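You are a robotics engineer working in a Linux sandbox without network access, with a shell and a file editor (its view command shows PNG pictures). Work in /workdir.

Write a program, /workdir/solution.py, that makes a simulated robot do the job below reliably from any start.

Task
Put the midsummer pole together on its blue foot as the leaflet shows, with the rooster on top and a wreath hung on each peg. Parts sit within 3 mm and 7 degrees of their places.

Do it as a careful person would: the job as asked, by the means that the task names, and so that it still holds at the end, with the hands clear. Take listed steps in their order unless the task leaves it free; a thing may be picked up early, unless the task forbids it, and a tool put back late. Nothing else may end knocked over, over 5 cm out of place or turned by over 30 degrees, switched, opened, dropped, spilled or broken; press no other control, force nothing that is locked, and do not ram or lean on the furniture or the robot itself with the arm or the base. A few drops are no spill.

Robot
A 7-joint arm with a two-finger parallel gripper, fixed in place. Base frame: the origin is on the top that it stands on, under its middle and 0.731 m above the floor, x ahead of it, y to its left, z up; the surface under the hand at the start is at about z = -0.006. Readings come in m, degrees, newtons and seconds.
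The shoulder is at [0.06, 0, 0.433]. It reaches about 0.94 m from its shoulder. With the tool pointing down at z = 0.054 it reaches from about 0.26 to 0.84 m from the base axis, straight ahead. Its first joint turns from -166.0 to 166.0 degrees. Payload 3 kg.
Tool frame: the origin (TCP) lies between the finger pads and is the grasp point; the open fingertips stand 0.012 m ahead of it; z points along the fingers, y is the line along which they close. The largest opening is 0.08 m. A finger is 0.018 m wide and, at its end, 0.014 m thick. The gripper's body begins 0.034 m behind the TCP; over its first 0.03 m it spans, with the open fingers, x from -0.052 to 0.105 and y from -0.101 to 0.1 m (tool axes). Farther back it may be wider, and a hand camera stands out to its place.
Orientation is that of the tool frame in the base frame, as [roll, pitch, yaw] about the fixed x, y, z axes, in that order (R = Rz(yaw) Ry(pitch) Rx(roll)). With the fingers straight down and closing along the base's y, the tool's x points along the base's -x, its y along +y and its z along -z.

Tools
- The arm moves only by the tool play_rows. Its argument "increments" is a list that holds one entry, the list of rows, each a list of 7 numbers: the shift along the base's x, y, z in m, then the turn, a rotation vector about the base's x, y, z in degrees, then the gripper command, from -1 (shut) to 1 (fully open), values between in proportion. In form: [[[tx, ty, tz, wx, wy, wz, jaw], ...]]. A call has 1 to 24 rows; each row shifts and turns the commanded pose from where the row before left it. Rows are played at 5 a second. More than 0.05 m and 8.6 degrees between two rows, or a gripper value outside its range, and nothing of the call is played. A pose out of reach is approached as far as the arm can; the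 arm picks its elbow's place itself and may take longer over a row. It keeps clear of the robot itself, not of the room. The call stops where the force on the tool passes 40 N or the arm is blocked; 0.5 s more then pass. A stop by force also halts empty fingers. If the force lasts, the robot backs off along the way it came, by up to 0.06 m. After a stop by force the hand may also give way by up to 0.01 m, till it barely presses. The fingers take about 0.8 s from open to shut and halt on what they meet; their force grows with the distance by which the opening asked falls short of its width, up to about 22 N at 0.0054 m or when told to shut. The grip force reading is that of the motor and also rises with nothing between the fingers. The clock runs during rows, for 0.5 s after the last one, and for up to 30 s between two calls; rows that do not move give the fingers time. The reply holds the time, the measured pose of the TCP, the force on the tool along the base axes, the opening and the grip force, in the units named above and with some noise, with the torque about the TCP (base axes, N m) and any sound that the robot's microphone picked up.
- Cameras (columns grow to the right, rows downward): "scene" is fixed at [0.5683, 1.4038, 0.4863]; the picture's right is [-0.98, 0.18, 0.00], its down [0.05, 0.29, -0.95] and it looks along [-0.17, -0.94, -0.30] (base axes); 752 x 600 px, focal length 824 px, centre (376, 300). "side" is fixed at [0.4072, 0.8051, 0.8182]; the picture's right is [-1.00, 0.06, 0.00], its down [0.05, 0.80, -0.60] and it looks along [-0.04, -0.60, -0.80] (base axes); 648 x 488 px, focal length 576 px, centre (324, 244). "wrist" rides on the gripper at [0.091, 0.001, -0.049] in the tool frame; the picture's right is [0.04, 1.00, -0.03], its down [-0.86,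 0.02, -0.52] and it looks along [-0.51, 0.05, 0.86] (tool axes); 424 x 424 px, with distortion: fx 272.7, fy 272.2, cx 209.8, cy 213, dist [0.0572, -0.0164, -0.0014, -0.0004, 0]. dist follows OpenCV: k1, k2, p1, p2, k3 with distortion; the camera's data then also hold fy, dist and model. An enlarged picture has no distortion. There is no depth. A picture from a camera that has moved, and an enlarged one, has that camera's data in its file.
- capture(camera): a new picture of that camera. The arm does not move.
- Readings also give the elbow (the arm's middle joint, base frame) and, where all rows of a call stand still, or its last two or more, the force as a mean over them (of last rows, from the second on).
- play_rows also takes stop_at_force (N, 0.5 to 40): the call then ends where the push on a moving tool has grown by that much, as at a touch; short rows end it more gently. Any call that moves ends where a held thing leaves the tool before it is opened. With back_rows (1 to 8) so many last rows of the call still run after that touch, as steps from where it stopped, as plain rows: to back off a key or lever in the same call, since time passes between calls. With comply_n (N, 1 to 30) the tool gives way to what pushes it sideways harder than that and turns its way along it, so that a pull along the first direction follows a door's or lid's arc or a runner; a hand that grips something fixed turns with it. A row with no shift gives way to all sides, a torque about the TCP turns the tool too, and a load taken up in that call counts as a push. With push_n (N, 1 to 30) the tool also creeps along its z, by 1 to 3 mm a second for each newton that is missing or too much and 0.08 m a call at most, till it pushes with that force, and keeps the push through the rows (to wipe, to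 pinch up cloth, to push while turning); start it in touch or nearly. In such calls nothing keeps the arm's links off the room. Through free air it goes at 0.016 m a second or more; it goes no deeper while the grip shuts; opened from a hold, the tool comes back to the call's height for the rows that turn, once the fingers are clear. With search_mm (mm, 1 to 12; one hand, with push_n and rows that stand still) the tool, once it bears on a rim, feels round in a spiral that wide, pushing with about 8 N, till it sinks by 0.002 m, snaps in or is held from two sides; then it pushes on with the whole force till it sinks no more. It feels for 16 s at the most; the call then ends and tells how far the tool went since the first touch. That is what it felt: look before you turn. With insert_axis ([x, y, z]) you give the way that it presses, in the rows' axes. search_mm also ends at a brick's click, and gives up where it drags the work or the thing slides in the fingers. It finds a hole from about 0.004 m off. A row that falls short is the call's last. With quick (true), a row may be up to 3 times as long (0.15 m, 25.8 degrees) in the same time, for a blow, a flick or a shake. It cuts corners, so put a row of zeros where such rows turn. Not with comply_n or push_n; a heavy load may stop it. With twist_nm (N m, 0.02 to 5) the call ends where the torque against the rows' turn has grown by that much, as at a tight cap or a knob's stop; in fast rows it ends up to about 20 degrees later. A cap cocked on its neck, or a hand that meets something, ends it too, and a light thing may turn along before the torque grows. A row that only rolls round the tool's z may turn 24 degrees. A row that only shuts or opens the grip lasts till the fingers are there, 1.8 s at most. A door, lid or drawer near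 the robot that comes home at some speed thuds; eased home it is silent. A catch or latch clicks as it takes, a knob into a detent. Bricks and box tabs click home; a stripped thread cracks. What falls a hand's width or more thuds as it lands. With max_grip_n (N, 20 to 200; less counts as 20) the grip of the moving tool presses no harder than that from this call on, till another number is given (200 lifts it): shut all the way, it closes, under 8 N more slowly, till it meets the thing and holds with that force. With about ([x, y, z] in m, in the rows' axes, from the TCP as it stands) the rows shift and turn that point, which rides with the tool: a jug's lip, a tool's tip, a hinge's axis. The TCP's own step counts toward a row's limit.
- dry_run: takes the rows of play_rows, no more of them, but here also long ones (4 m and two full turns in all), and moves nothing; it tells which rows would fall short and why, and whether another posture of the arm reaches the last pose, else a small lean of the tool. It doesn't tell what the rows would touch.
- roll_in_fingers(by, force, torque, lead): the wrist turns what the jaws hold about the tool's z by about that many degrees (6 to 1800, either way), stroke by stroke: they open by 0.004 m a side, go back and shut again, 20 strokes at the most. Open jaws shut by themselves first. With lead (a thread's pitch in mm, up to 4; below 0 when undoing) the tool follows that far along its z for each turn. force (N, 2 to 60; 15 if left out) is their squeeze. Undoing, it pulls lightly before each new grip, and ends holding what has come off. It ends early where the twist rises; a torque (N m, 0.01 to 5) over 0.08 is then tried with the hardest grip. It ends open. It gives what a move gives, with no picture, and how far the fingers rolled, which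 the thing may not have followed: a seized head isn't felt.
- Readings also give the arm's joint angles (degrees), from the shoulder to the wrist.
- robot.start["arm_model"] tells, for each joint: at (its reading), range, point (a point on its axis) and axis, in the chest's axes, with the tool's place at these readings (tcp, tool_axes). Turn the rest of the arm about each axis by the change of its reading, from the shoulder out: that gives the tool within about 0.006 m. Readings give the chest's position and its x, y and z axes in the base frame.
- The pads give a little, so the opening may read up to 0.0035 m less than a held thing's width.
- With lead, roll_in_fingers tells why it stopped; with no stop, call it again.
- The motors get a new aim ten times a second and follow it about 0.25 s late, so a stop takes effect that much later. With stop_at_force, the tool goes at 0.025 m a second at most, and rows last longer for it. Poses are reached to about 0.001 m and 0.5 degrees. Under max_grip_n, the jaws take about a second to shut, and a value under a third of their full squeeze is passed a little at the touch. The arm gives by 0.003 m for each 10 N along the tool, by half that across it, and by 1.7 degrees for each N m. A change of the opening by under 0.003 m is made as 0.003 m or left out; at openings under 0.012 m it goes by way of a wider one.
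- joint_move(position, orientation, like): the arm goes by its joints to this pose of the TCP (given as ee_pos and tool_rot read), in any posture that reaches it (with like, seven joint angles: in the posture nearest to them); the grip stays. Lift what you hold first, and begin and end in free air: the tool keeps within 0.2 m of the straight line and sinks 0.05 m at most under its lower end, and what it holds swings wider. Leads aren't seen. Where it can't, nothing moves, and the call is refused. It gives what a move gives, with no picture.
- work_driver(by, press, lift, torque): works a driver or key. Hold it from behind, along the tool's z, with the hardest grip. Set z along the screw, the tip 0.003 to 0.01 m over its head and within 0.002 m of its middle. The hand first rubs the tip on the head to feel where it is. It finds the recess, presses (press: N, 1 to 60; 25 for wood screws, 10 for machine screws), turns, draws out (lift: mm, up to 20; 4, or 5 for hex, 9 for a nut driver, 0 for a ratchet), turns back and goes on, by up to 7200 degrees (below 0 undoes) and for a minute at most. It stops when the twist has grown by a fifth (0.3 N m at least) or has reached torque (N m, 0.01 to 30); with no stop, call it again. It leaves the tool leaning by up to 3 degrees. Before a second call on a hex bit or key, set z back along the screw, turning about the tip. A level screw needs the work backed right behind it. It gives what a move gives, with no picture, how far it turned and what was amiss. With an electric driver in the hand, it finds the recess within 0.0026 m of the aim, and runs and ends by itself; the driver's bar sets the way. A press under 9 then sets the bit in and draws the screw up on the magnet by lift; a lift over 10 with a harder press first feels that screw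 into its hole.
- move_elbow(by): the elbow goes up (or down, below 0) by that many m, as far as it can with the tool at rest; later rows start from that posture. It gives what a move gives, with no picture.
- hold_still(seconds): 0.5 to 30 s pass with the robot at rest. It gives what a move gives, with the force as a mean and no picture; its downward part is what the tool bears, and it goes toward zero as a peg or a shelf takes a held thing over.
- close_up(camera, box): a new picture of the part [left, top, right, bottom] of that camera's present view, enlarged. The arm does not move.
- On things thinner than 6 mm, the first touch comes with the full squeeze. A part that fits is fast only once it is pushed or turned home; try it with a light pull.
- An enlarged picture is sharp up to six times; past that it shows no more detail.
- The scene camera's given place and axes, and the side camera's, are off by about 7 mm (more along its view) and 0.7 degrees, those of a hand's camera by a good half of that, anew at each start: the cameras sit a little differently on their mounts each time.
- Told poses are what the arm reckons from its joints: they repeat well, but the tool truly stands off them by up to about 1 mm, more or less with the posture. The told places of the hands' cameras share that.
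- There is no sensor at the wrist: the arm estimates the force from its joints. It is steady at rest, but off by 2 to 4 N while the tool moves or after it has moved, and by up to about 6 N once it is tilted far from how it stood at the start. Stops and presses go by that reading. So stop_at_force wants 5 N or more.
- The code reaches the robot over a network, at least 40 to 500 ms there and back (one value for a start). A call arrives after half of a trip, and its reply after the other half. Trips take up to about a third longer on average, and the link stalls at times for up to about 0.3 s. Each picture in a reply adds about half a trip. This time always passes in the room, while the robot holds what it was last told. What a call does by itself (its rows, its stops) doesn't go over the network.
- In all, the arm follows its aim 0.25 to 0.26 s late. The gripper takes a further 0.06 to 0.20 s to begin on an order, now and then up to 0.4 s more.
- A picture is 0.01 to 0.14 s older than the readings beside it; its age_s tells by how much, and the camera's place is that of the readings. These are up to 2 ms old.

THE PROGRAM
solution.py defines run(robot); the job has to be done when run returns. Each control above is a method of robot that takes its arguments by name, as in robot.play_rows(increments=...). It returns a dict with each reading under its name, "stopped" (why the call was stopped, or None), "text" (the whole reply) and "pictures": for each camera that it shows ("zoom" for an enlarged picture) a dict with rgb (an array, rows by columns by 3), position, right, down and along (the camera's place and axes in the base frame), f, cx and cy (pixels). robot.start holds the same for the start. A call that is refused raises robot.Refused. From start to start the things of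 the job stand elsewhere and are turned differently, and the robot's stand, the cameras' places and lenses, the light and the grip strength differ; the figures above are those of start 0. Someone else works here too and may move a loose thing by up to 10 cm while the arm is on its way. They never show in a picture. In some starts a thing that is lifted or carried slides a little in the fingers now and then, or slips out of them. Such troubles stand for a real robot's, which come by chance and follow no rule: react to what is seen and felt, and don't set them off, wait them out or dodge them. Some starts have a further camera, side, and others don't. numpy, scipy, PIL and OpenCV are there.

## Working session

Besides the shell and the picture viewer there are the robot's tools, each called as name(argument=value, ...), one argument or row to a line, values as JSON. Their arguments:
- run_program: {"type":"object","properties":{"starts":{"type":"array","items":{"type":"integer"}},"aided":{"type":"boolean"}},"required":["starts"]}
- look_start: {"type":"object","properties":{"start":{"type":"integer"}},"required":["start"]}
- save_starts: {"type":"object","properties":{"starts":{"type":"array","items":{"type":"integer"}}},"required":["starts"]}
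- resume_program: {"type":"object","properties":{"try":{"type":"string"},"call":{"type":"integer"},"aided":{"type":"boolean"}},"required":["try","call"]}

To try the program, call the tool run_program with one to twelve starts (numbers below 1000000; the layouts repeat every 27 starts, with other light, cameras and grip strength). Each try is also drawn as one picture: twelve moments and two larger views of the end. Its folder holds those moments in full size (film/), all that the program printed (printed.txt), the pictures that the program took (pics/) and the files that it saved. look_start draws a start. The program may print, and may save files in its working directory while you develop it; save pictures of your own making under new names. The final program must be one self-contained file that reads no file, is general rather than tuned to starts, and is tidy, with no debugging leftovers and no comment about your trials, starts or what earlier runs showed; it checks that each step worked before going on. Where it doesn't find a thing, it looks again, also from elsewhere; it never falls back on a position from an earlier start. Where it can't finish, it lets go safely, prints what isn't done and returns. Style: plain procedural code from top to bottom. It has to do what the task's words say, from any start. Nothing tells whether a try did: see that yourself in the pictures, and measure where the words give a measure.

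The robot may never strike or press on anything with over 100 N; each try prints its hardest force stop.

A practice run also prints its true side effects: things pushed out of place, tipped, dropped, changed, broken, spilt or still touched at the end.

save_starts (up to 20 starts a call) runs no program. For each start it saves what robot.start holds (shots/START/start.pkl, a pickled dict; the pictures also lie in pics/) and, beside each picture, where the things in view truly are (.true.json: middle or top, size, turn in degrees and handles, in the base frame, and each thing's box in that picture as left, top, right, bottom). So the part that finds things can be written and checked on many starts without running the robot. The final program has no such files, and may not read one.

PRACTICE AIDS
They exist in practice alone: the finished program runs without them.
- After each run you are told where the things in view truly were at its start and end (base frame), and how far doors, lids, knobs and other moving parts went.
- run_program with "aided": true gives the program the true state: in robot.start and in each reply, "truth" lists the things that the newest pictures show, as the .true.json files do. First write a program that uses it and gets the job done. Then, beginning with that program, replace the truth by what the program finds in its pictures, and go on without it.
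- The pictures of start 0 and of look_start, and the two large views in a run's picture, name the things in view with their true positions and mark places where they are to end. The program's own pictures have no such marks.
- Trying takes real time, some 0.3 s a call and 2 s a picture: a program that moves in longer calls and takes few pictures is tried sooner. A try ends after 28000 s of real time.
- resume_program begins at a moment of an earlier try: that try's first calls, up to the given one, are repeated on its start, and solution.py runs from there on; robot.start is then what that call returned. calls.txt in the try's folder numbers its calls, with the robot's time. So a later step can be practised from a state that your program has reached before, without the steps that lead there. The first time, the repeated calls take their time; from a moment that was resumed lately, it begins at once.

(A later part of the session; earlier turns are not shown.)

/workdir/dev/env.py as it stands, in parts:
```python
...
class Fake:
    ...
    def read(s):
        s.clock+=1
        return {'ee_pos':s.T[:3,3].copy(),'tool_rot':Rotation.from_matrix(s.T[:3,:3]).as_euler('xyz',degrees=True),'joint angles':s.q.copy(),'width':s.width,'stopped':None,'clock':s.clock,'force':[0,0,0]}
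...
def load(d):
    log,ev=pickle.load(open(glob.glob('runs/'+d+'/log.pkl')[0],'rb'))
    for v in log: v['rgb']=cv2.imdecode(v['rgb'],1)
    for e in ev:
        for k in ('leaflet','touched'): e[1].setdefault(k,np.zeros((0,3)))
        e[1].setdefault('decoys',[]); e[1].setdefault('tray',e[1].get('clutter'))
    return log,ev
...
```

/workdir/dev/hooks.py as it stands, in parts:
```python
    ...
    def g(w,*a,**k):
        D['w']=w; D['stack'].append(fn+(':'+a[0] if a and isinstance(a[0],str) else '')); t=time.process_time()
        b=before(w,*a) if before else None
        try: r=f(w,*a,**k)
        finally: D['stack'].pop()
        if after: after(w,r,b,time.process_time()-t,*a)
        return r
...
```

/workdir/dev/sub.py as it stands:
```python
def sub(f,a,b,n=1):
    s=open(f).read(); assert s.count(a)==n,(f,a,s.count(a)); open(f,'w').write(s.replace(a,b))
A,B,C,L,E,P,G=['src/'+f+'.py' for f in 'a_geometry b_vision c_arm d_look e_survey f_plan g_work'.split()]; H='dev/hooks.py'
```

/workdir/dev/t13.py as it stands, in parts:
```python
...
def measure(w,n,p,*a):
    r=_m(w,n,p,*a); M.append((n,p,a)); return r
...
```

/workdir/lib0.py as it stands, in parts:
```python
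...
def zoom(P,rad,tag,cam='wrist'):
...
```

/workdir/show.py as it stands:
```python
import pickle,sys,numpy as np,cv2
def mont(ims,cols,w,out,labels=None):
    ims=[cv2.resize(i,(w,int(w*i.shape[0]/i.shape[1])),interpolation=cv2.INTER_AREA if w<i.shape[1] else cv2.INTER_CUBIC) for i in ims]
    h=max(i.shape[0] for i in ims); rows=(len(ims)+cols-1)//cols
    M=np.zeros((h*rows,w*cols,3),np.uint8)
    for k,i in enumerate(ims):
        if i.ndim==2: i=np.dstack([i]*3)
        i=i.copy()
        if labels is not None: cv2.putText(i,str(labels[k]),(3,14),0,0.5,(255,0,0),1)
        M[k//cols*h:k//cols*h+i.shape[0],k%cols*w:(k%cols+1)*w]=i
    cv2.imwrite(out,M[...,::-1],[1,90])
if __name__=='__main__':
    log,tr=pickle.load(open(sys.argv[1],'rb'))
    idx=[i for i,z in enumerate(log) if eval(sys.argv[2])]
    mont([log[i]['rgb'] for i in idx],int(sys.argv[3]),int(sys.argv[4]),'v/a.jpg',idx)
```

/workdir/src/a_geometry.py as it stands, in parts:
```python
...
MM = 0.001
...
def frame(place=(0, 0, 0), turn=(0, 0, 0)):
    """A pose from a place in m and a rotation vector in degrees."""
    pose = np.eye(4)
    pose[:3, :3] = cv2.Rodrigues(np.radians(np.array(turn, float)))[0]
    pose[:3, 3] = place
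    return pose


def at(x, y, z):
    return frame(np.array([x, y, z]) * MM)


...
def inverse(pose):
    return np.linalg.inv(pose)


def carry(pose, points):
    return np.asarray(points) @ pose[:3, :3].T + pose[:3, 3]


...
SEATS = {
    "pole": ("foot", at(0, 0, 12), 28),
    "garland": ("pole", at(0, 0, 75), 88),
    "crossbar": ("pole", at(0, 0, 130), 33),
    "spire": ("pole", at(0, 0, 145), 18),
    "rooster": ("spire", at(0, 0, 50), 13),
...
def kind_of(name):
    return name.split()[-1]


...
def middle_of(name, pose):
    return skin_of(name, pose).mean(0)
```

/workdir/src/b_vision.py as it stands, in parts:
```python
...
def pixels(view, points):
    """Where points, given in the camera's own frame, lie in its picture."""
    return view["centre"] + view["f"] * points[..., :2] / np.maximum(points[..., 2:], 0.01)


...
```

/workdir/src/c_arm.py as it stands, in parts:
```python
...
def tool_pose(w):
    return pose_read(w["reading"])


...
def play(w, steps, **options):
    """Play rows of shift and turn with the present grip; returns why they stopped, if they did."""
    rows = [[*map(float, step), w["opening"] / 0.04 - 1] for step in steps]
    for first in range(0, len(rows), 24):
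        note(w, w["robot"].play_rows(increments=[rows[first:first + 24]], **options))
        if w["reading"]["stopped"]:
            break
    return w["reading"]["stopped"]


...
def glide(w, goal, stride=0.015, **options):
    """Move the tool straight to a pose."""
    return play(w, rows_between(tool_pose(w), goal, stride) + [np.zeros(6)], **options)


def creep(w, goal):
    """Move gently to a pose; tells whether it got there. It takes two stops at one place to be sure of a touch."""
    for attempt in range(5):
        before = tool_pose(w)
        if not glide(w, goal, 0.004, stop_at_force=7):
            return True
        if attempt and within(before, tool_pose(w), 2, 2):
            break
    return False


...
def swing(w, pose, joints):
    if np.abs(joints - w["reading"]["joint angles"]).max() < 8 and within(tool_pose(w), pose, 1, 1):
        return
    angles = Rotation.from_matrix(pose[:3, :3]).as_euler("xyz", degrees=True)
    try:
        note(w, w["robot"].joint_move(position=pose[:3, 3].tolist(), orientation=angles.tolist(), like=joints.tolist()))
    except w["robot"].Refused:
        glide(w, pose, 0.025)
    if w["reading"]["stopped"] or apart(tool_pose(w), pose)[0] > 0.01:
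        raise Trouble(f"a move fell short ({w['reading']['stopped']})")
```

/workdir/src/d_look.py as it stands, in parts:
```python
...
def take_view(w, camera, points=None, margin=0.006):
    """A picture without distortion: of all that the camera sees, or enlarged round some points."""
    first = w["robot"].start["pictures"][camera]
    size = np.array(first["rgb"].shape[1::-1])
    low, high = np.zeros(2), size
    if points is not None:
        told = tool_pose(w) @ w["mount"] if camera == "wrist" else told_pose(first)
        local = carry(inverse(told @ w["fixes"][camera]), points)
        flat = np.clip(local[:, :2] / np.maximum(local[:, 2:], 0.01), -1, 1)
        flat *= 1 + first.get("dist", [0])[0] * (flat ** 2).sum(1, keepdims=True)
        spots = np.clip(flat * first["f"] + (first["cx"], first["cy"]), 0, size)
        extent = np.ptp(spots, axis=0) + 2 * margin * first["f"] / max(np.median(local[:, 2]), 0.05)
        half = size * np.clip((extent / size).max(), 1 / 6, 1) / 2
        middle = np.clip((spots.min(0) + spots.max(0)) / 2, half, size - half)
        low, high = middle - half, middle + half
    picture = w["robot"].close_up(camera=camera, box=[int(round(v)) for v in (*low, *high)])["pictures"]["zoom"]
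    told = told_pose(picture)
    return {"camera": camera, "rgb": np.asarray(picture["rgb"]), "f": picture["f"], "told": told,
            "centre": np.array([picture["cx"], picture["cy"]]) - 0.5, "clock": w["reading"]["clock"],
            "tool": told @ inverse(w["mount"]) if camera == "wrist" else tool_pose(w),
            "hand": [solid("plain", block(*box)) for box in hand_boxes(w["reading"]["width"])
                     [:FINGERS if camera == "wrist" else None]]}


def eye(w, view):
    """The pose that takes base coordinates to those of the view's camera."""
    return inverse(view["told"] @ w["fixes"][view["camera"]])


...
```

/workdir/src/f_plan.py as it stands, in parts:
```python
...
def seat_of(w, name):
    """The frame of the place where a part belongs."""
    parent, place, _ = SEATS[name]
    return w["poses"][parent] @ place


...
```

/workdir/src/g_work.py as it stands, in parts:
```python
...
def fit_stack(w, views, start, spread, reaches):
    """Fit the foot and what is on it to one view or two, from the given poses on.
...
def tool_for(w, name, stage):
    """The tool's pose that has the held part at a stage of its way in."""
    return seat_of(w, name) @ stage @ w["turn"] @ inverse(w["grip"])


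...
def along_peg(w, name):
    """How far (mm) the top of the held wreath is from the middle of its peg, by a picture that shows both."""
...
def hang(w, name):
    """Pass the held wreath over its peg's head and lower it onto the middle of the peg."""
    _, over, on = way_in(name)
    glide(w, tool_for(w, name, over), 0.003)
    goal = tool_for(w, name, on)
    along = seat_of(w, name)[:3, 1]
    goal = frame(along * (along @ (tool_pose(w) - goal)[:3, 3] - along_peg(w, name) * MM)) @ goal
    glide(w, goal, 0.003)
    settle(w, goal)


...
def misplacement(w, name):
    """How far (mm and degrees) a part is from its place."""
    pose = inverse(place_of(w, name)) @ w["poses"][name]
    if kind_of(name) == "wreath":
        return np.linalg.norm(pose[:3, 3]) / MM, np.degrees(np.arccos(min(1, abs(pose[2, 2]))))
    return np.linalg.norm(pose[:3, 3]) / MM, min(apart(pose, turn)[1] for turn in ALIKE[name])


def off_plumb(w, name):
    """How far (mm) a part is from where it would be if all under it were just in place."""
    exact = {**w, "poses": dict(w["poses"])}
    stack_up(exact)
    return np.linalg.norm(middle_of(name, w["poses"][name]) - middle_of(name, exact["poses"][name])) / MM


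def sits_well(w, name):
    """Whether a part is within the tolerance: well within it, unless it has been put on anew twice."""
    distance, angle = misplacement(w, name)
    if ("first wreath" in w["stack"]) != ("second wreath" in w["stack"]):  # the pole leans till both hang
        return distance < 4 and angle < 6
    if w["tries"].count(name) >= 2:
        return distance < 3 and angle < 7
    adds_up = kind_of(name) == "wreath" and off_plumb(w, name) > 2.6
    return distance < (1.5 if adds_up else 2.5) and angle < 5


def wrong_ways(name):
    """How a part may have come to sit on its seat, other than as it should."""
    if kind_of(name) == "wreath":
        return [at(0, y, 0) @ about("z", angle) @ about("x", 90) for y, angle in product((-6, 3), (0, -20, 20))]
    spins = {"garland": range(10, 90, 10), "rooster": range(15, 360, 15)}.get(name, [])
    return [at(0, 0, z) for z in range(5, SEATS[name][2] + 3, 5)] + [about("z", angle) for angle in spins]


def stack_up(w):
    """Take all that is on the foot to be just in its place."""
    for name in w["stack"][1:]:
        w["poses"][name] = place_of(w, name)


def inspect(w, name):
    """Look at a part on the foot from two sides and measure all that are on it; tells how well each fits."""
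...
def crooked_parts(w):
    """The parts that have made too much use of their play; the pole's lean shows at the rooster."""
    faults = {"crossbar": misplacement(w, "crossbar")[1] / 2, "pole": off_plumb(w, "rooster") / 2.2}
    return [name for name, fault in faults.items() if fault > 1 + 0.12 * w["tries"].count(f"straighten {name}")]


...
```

View /workdir/v/u1.png

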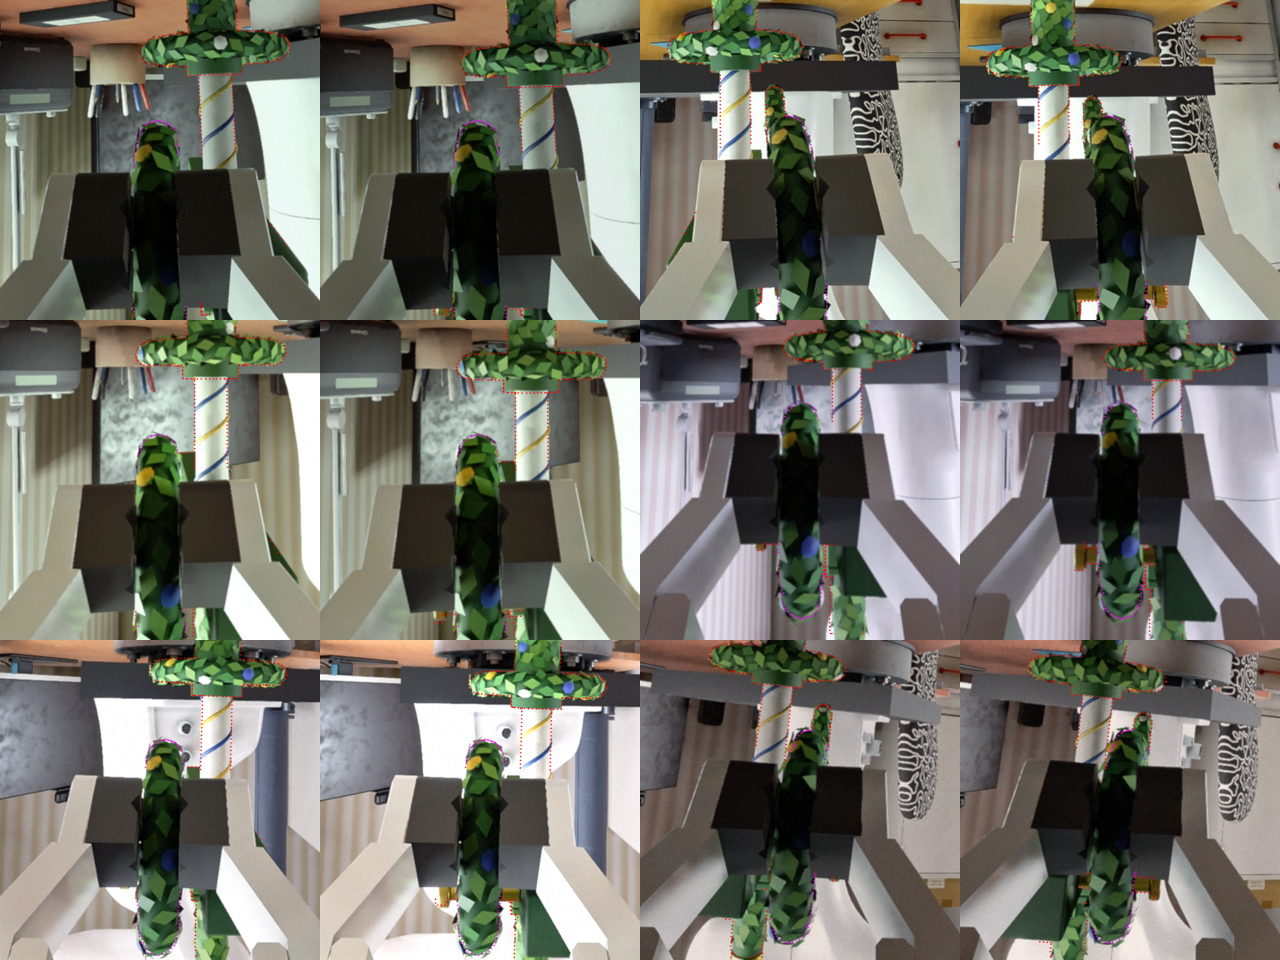

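```bash
cd /workdir && cat > dev/u6.py <<'E'
exec(open('dev/env.py').read())
np.set_printoptions(precision=1)
def top(bar,name,pose):
    _,_,axis,middle=(inverse(bar@SEATS[name][1]@at(0,0,22))@pose)[:3].T
    return axis@middle/axis[1]/MM
def one(d):
    log,ev=load(d); out=[]
    ks=[v['id'] for v in log if 'along_peg' in v['tag']]
    for k,i in zip(ks,[i for i,e in enumerate(ev) if e[0]=='along_peg']):
        w=dict(ev[i][1]); n=ev[i][2][0]
        w2=ev[i+2][1]; it=iter(log[k+2:k+6]); g=globals(); g['take_view']=lambda *a:next(it); g['go_and_face']=lambda *a:None; g['set_opening']=lambda *a:None
        inspect(w2,n); ref=(inverse(seat_of(w2,n))@w2['poses'][n])[1,3]/MM
        row=[]
        end=top(w['poses']['crossbar'],n,log[k+1]['tool']@w['grip'])
        row.append(end-ref)
        for v in log[k:k+2]:
            P=v['tool']@w['grip']; rest=end-top(w['poses']['crossbar'],n,P)
            wr,s=measure(w,n,P,[v],(1,1,.7,2,2,2))
            bar,s1=measure(w,'crossbar',w['poses']['crossbar'],[v],(1,1,.7,.3,.3,.3))
            pole,s2=measure(w,'pole',w['poses']['pole'],[v],(1,1,.7,.1,.1,.1))
            c={**w,'poses':dict(w['poses'])}
            try: fit_stack(c,[v],{m:w['poses'][m] for m in w['stack']},[.7,.7,.5,.1]+[.3]*4+[.1]*4,(3,2,1,1))
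            except Trouble: print('fail')
            row+=[top(b,n,wr)+rest-ref if ok>0.4 else np.nan for b,ok in ((bar,s1[0]),(pole@inverse(w['poses']['pole'])@w['poses']['crossbar'],s2[0]),(c['poses']['crossbar'],1))]
        out.append((d,n[:2],round(w['held width']*1000),round(ref,1),np.array(row)))
    return out
import multiprocessing as mp
with mp.get_context('fork').Pool(4) as p: R=sum(p.map(one,[d[5:] for d in sorted(glob.glob('runs/057_*'))]),[])
for r in sorted(R,key=lambda r:r[2]): print(*r)
np.set_printoptions(precision=2)
for sel in (lambda x:x<20,lambda x:x>20):
    X=np.array([r[-1] for r in R if sel(r[2])]); print(np.nanmean(X,0),np.sqrt(np.nanmean(X**2,0)))
E
python3 - < dev/u6.py
```

```text
057_start2761 fi 8 -0.7 [ 0.5  nan  0.6  0.5 -0.4  0.5  0. ]
057_start2752 fi 9 -0.3 [2.2 0.6 1.9 1.8 2.2 1.9 1.7]
057_start2752 se 9 0.1 [-0.2  0.   nan  0.1  0.3  nan  0.5]
057_start2754 fi 9 0.2 [-1.2 -0.3 -1.  -0.3 -0.7 -1.  -0.7]
057_start2754 se 9 0.4 [-0.2  0.1 -0.2 -0.1  0.5  0.1  0.3]
057_start2755 fi 9 -0.2 [-0.2  0.4  0.3  0.6  0.2  0.2  0.3]
057_start2755 se 9 -1.1 [0.7 1.3 nan 1.4 1.1 0.9 1.2]
057_start2758 fi 9 -1.4 [0.6 nan 0.8 0.1 nan 0.8 0.3]
057_start2759 se 9 -1.3 [0.8 nan 0.5 0.6 0.8 0.9 1. ]
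057_start2764 fi 9 0.3 [0.8 nan 1.  0.4 0.4 1.1 0.4]
057_start2769 fi 9 0.0 [-0.2 -0.7 -0.2 -0.8 -0.7 -0.3 -0.6]
057_start2773 fi 9 -0.7 [ 0.5  nan  0.8  0.6 -0.6  0.7 -0.5]
057_start2774 se 9 -0.6 [1.3 nan 1.1 1.5 0.5 1.3 0.9]
057_start2754 se 10 1.4 [-1.  -1.4 -1.9 -1.  -1.3 -1.5 -1.1]
057_start2758 se 52 -0.0 [0.8 1.1 1.2 1.8 1.4 1.3 1.8]
057_start2759 fi 52 0.9 [-1.4 -0.6  nan -0.9 -0.2  nan -1.3]
057_start2761 se 52 -1.4 [-0.6  1.3 -0.1  1.1  0.8 -0.2  0.6]
057_start2764 se 52 0.0 [-0.5  0.   0.4 -0.  -0.6 -0.1 -0.5]
057_start2773 se 53 -0.5 [ 0.   0.  -0.3  0.   0.2  0.1  0.2]
057_start2774 fi 53 1.1 [ 0.1 -0.2  nan  0.5  0.2  nan  0.9]
057_start2769 se 54 -0.7 [ 0.4  0.8  0.4  0.5  0.1  0.2 -0.2]
[0.32 0.02 0.31 0.39 0.17 0.43 0.28] [0.91 0.77 1.01 0.88 0.92 1.   0.82]
[-0.17  0.36  0.31  0.42  0.28  0.25  0.21] [0.68 0.76 0.59 0.89 0.66 0.61 0.96]
```

```bash
cd /workdir && python3 - <<'E'
exec(open('dev/sub.py').read())
sub(G,'''    goal = tool_for(w, name, on)
    along = seat_of(w, name)[:3, 1]
    goal = frame(along * (along @ (tool_pose(w) - goal)[:3, 3] - along_peg(w, name) * MM)) @ goal
''','''    goal, along = tool_for(w, name, on), seat_of(w, name)[:3, 1]
    if w["held width"] < 0.02:  # held by its rim, it is seen edge on
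        goal = frame(along * (along @ (tool_pose(w) - goal)[:3, 3] - along_peg(w, name) * MM)) @ goal
''')
sub(G,'''    """How far (mm) a part is from where it would be if all under it were just in place."""
    exact = {**w, "poses": dict(w["poses"])}
    stack_up(exact)
    return np.linalg.norm(middle_of(name, w["poses"][name]) - middle_of(name, exact["poses"][name])) / MM
''','''    """How far (mm) a part is beside where it would be if all under it were just in place."""
    exact = {**w, "poses": dict(w["poses"])}
    stack_up(exact)
    return np.linalg.norm((middle_of(name, w["poses"][name]) - middle_of(name, exact["poses"][name]))[:2]) / MM
''')
s=open(G).read(); a=s.index('def sits_well'); b=s.index('def wrong_ways')
open(G,'w').write(s[:a]+'''def sits_well(w, name):
    """Whether a part is within the tolerance, with a reserve that shrinks each time that it is put on anew."""
    (distance, angle), reserve = misplacement(w, name), max(0, 1 - w["tries"].count(name) / 3)
    if kind_of(name) != "wreath":
        return distance < 3 - 0.5 * reserve and angle < 7 - 2 * reserve
    along = abs((inverse(seat_of(w, name)) @ w["poses"][name])[1, 3]) / MM
    if ("first wreath" in w["stack"]) != ("second wreath" in w["stack"]):  # the pole leans till both hang
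        return distance < 4 and angle < 7 - reserve and along < 2.7 - reserve
    adds_up = off_plumb(w, name) > 2.9 - 0.7 * reserve
    return distance < 3 and angle < 7 - 2 * reserve and along < (2 if adds_up else 2.8) - reserve


'''+s[b:])
sub(G,'''    faults = {"crossbar": misplacement(w, "crossbar")[1] / 2, "pole": off_plumb(w, "rooster") / 2.2}
''','''    swung = max(off_plumb(w, "first wreath"), off_plumb(w, "second wreath"))
    faults = {"crossbar": max(misplacement(w, "crossbar")[1] / 2, swung / 2.5), "pole": off_plumb(w, "rooster") / 2.1}
''')
E
awk '$2>465 && $2<580' runs/053_start2772/calls.txt | tr '\n' ';' | sed 's/ s / /g; s/play_rows/P/g; s/joint_move/J/g; s/close_up/C/g'; grep -B8 -A6 "hand met" runs/057_start2773/out.txt | cut -c1-200
```

```text
278 465.4 J;279 466.8 J;280 468.1 J;281 468.3 C;282 469.9 J;283 471.4 J;284 472.8 J;285 473.0 C;286 475.5 P;287 477.2 J;288 478.7 J;289 480.0 J;290 481.3 J;291 481.6 C;292 483.1 P;293 484.2 P;294 486.5 P;295 487.6 P;296 488.7 P;297 490.2 P;298 521.5 J;299 522.8 J;300 524.2 J;301 525.5 J;302 526.8 J;303 527.0 C;304 528.7 J;305 530.1 J;306 531.5 J;307 531.7 C;308 533.9 P;309 535.9 J;310 537.7 J;311 539.5 J;312 541.3 J;313 543.1 J;314 544.9 J;315 546.2 J;316 547.6 J;317 548.9 J;318 549.1 C;319 551.0 P;320 552.0 P;321 554.8 P;322 554.9 C;323 556.2 P;324 557.4 P;325 558.5 P;326 560.2 P;327 561.3 P;328 564.8 P;329 566.3 J;330 567.6 J;331 568.9 J;332 570.1 J;333 571.3 J;334 571.5 C;335 571.8 C;336 574.1 P;337 575.4 P;338 576.5 P;339 577.6 P;340 577.8 C;341 578.1 C;342 579.6 P;[134]   e8 grip [ 1.6 -0.5 -0.7] [0.1 0.3 0. ] 1 [0.78 0.78]  st[ 0.2 0.1 0.3 0.  0.  0.  0.  0. -0.1 0.3][0.87 0.83] at [ 0.9 -34.4 48.5]
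[140]   e10 grip [-0.5 0.1 0.6] [0. 0. 0.] 1 [0.78 0.79]  st[ 0.5 -0.1 0.3 0.  0.  0.  0.  0. -0.4 0. ][0.85 0.83] at [-0.8 -0.2 32.7]
     stop 152.4 stopped in row 7:  [-0.3, 1.2, 2.6] [1.1 0.5 0.6]
[168]   e11 inspect pole err [  91.39 -386.09   77.32] po[0.81 0.82]0.3/0/p0.3
[180] locate garland [ 168.05 -207.89    0.96] [0.67 0.7 ] up 1.00 low -0.1 cpu 2
[180]   plan 31.7 h215 t45 h239 t45 [ 1.45  2.   15.46] cpu 1
     stop 205.0 stopped in row 10: [1.2, 3.6, 4.0] 
     stop 206.2 stopped in row 2:  [0.6, 3.7, 5.3] 
Trying again: the hand met something on its way to the garland.
[221] locate garland [ 167.73 -207.91    1.23] [0.68 0.71] up 1.00 low 0.1 cpu 2
[221]   plan 41.5 h197 t45 h222 t45 [ 1.45 -2.   15.46] cpu 1
[255]   picked, width 53.7 [ 168.06 -207.76   51.23]
[261]   e20 grip [ 1.1 -0.2 -0.6] [ 0.5 -0.4 0.5] 1 [0.76 0.74]  st[ 0.3 0.3 0.4 0. -0.1 -0.1 0.  0.  0.1 -2.2][0.6  0.83] at [ 0.4 -0.3 108.6]
[267]   e22 grip [-0.4 0.  0.2] [-0.2 -0.1 -0.1] 1 [0.76 0.75]  st[ 0.2 0.1 0.3 0. -0.2 -0.1 0.  0.  0.2 -0.1][0.66 0.87] at [ 0.3 -0.7 92.3]
[278]   e24 grip [-0.2 0.  0.3] [-0.1 0.4 0. ] 1 [0.79 0.77]  st[ 0.4 0.2 0.5 0. -0.1 -0.1 0.  0. -0.2 0.7][0.8  0.85] at [-0.9 -0.3 58.9]
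```

```bash
cd /workdir && cat > solution.py <<'E'
def run(robot):
    print(robot.start['text'][:600])
    robot.capture(camera='wrist'); robot.capture(camera='scene')
E
```

```text
(no output)
```

resume_program(
  try="053_start2772",
  call=295,
)

```text
start 2772: the program ran to its end; ended at 488 s after 2 calls; force stops 1, the hardest at 57 N; side effects: wj pole board is still touched; picture: runs/058_start2772/film.png
truly, at the start (base frame, m): pole foot middle [0.415, 0.152, 0.018], turned 42.0 degrees; leafy pole middle [0.27, 0.185, 0.08], turned 19.0 degrees; spoked garland middle [0.369, 0.253, 0.005], turned 25.0 degrees; leafy crossbar middle [0.226, 0.095, 0.006], turned -6.0 degrees; pole spire middle [0.561, 0.171, 0.03], turned -61.0 degrees; gilt rooster middle [0.504, 0.25, 0.019], turned 132.0 degrees; flower wreath middle [0.565, 0.138, 0.025], turned -174.0 degrees; flower wreath middle [0.657, 0.148, 0.025], turned -174.0 degrees; midsummer pole board middle [0.413, 0.171, 0.005], turned 6.0 degrees; midsummer pole leaflet middle [0.443, 0.511, 0.125], turned 9.0 degrees
truly, at the end (base frame, m): pole foot middle [0.415, 0.152, 0.018], turned 42.0 degrees; leafy pole middle [0.415, 0.152, 0.092], turned 42.0 degrees; spoked garland middle [0.415, 0.152, 0.092], turned -139.0 degrees; leafy crossbar middle [0.265, 0.168, 0.006], turned -6.0 degrees; pole spire middle [0.561, 0.171, 0.03], turned -61.0 degrees; gilt rooster middle [0.504, 0.25, 0.019], turned 132.0 degrees; flower wreath middle [0.565, 0.138, 0.026], turned -174.0 degrees; flower wreath middle [0.657, 0.148, 0.026], turned -174.0 degrees; midsummer pole board middle [0.413, 0.171, 0.005], turned 6.0 degrees; pocket diary middle [0.121, 0.368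, 0.0], turned 44.0 degrees; midsummer pole leaflet middle [0.443, 0.511, 0.125], turned 9.0 degrees
truly, parts that move: disc player lid turns from 0 (shut) to 75 (open) degrees: -0 at the start, -0 to -0 on the way, -0 at the end
clock: 487.6
ee_pos: [0.2663, 0.1795, 0.0307]
tool_rot: [-179.9, 0.0, -6.1]
force: [0.0, 1.1, 2.1]
torque: [-0.1, 0.05, -0.05]
width: 0.0319
finger_force: 0.0
joint angles: [42.1, 40.1, -1.5, 164.0, -2.7, -24.2, -130.6]
elbow: [0.2591, 0.1771, 0.622]
joints allow a turn about the tool's z of: [300.0, -130.0]
chest position: [-0.0, 0.0001, 0.4331]
chest axes: [[1.0, 0.0, 0.0], [0.0, 1.0, 0.0], [0.0, 0.0, 1.0]]
stops so far: 1, the hardest at 57 N
stopped in row 2: the force on the tool changed by as much as was asked; the commanded pose now lies on the row's line, as far along as the tool got
```

```bash
cd /workdir && python3 - <<'E'
import cv2,glob,numpy as np,json
f=sorted(glob.glob('runs/058_start2772/pics/*wrist.png'))[-1:]
z=[x for x in sorted(glob.glob('runs/053_start2772/pics/*zoom.png'))]
n=sum(1 for l in open('runs/053_start2772/calls.txt') if 'close_up' in l and int(l.split()[0])<=291)
cv2.imwrite('v/u1.png',np.hstack([cv2.resize(cv2.imread(x),(400,400)) for x in z[n-3:n]]))
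E
```

```text
(no output)
```

View /workdir/v/u1.png

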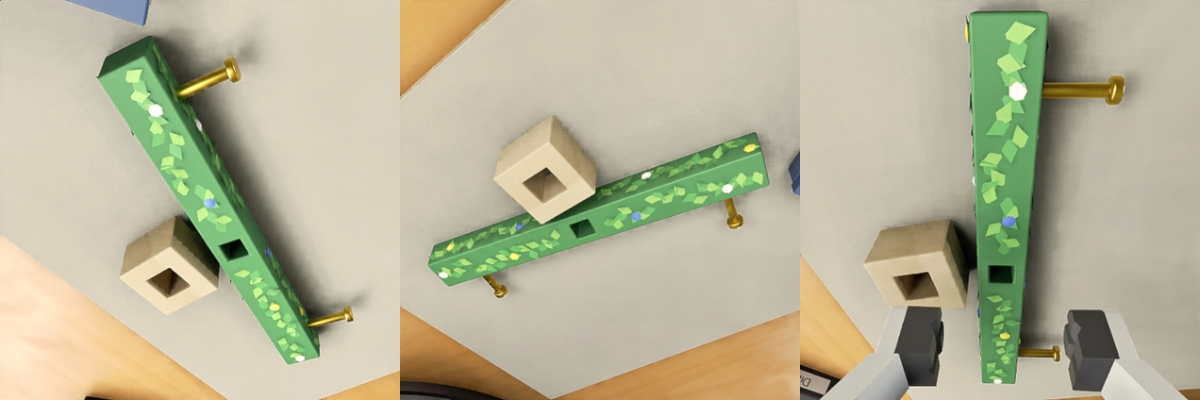

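```bash
cd /workdir && python3 - <<'E'
import cv2,glob,numpy as np,json
z=[x for x in sorted(glob.glob('runs/053_start2772/pics/*zoom.png'))]
n=sum(1 for l in open('runs/053_start2772/calls.txt') if 'close_up' in l and int(l.split()[0])<=291)
def ray(f,u,v):
    j=json.load(open(f[:-3]+'json')); s=cv2.imread(f).shape[0]/400
    d=np.array(j['right'])*(u*s-j['cx'])/j['f']+np.array(j['down'])*(v*s-j['cy'])/j['f']+np.array(j['along'])
    return np.array(j['position']),d/np.linalg.norm(d)
def tri(R):
    A=sum(np.eye(3)-np.outer(d,d) for p,d in R); b=sum((np.eye(3)-np.outer(d,d))@p for p,d in R); return np.linalg.solve(A,b).round(4)
print(json.load(open(z[n-1][:-3]+'json')))
print(tri([ray(z[n-3],163,277),ray(z[n-2],141,185),ray(z[n-1],109,287)]))
print(tri([ray(z[n-3],232,250),ray(z[n-2],182,228),ray(z[n-1],200,274)]))
E
grep -n "fittings" src/*.py
```

```text
{'position': [0.3543, 0.1746, 0.0951], 'right': [-0.1162, -0.9927, -0.0326], 'down': [-0.81, 0.0757, 0.5815], 'along': [-0.5748, 0.094, -0.8129], 'f': 322.5, 'cx': 198.6, 'cy': 232.7, 'age_s': 0.077}
[0.2681 0.2169 0.0134]
[0.2655 0.183  0.0078]
src/e_survey.py:117:    """Mark the low fittings of the board, and the tray beside it, as things to keep off."""
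src/e_survey.py:123:    w["fittings"] = np.vstack([spots + UP * rise for rise in (-0.006, 0.006)])
src/f_plan.py:116:    crowded = np.clip(0.5 - min(hand_gaps(tool, opening, w["fittings"])) / 0.008, 0, 1)
src/f_plan.py:234:    taken = cKDTree(np.vstack([points, w["fittings"]])[:, :2])
src/g_work.py:163:        w["fittings"] = np.vstack([w["fittings"], *[points + step for step in discs((0.008, 0), corners=6)]])
```

```bash
cd /workdir && sed -n 85,135p src/e_survey.py; python3 - <<'E'
exec(open('dev/env.py').read())
log,ev=load('054_start2772')
w=[e[1] for e in ev if e[0]=='fit_loose'][0]
vs=[v for v in log if 'locate:pole' in v['tag']]
ims=[]
for v in vs[:2]+[[v for v in log if v['wide'] and v['camera']=='wrist'][2]]:
    im=cv2.resize(v['rgb'],(424,424))
    for p in pixels(v,carry(eye(w,v),w['fittings'])): cv2.circle(im,tuple(p.astype(int)),1,(255,0,0),-1)
    ims.append(im)
cv2.imwrite('v/u1.png',np.hstack(ims)[...,::-1])
E
```

```text
    for angle in range(180):
        aligned = cv2.warpAffine(picture, cv2.getRotationMatrix2D((115, 115), angle, 1), (231, 231))
        sums = [cv2.boxFilter(aligned, -1, size, normalize=False)[85:146, 65:166] for size in sizes]
        inside, outside = np.diff(sums, axis=0) / np.diff(np.prod(sizes, axis=1))[:, None, None, None]
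        contrast = np.linalg.norm(inside - outside, axis=2)
        if contrast.max() > best:
            best, (row, column) = contrast.max(), np.unravel_index(contrast.argmax(), contrast.shape)
            w["board"] = frame(w["poses"]["foot"][:3, 3]) @ about("z", angle) @ at(4 * (column - 50), 4 * (row - 30), 0)
    w["strip"] = carry(w["board"], [(-0.27, 0, 0), (0.27, 0, 0)])[:, :2]


def inside_board(w, points):
    """How far points lie inside the board's edge."""
    return (BOARD_HALF - np.abs(carry(inverse(w["board"]), points)[..., :2])).min(-1)


def find_leaflet(w, views):
    """Mark the leaflet, which leans back from the brightest long edge beside the board."""
    picture, places = desk_map(w, views, -BOARD_THICKNESS)
    whiteness = cv2.GaussianBlur(picture.min(2), (0, 0), 3)
    band = np.array(list(product(range(-200, 201, 20), (-30, -10, 10, 30), [0]))) * MM

    def contrast(pose):
        column, row = np.clip((carry(pose, band) - places[0, 0])[:, :2] / 0.002, 0, len(picture) - 1).astype(int).T
        return whiteness[row, column] @ np.sign(band[:, 1])

    edge = max((w["board"] @ about("z", side) @ at(x, y, 0) @ about("z", angle) for side, x, y, angle
                in product((0, 180), range(-140, 141, 20), range(160, 341, 10), range(-15, 16, 3))), key=contrast)
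    w["leaflet"] = carry(edge, [(x, z / 2, z) for x in np.linspace(-0.23, 0.23, 24) for z in np.linspace(0, 0.27, 16)])


def find_clutter(w, views):
    """Mark the low fittings of the board, and the tray beside it, as things to keep off."""
    picture, places = desk_map(w, views, 0.014)
    sharp = np.linalg.norm(cv2.morphologyEx(picture, cv2.MORPH_GRADIENT, np.ones((3, 3))), axis=2) > 75
    spots = places[sharp & (inside_board(w, places) > 0.015)]
    parts = cKDTree(np.vstack([skin_of(name, pose)[:, :2] for name, pose in w["poses"].items()]))
    spots = spots[parts.query(spots[:, :2])[0] > 0.012]
    w["fittings"] = np.vstack([spots + UP * rise for rise in (-0.006, 0.006)])
    picture, places = desk_map(w, views, 0.04)
    blue = cv2.morphologyEx(colour_maps(picture)[..., BLUE], cv2.MORPH_OPEN, np.ones((9, 9))) > 0.7
    w["tray"] = places[::4, ::4][(blue & (inside_board(w, places) < -0.015))[::4, ::4]]


def has_fallen(w, name):
    """Whether a loose part, or its twin, has been in the hand before."""
    return any(kind_of(other) == kind_of(name) and other not in w["stack"] for other in w["picked"])


def worth_a_look(w, spot):
    """Whether a loose part could lie at a spot: near the board, beside the pole, and not where none was found twice."""
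```

View /workdir/v/u1.png

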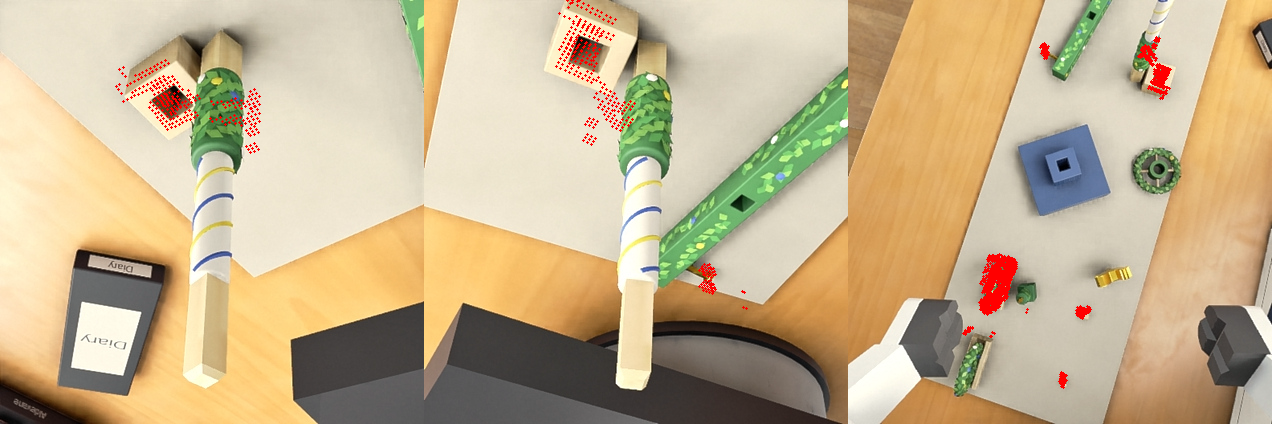

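```bash
cd /workdir && python3 - <<'E'
exec(open('dev/sub.py').read())
sub(C,"if not glide(w, goal, 0.004, stop_at_force=7):","if not glide(w, goal, 0.0025, stop_at_force=7):")
E
cat src/*.py dev/hooks.py > solution.py; cat src/*.py | awk 'length>120'
```

```text
(no output)
```

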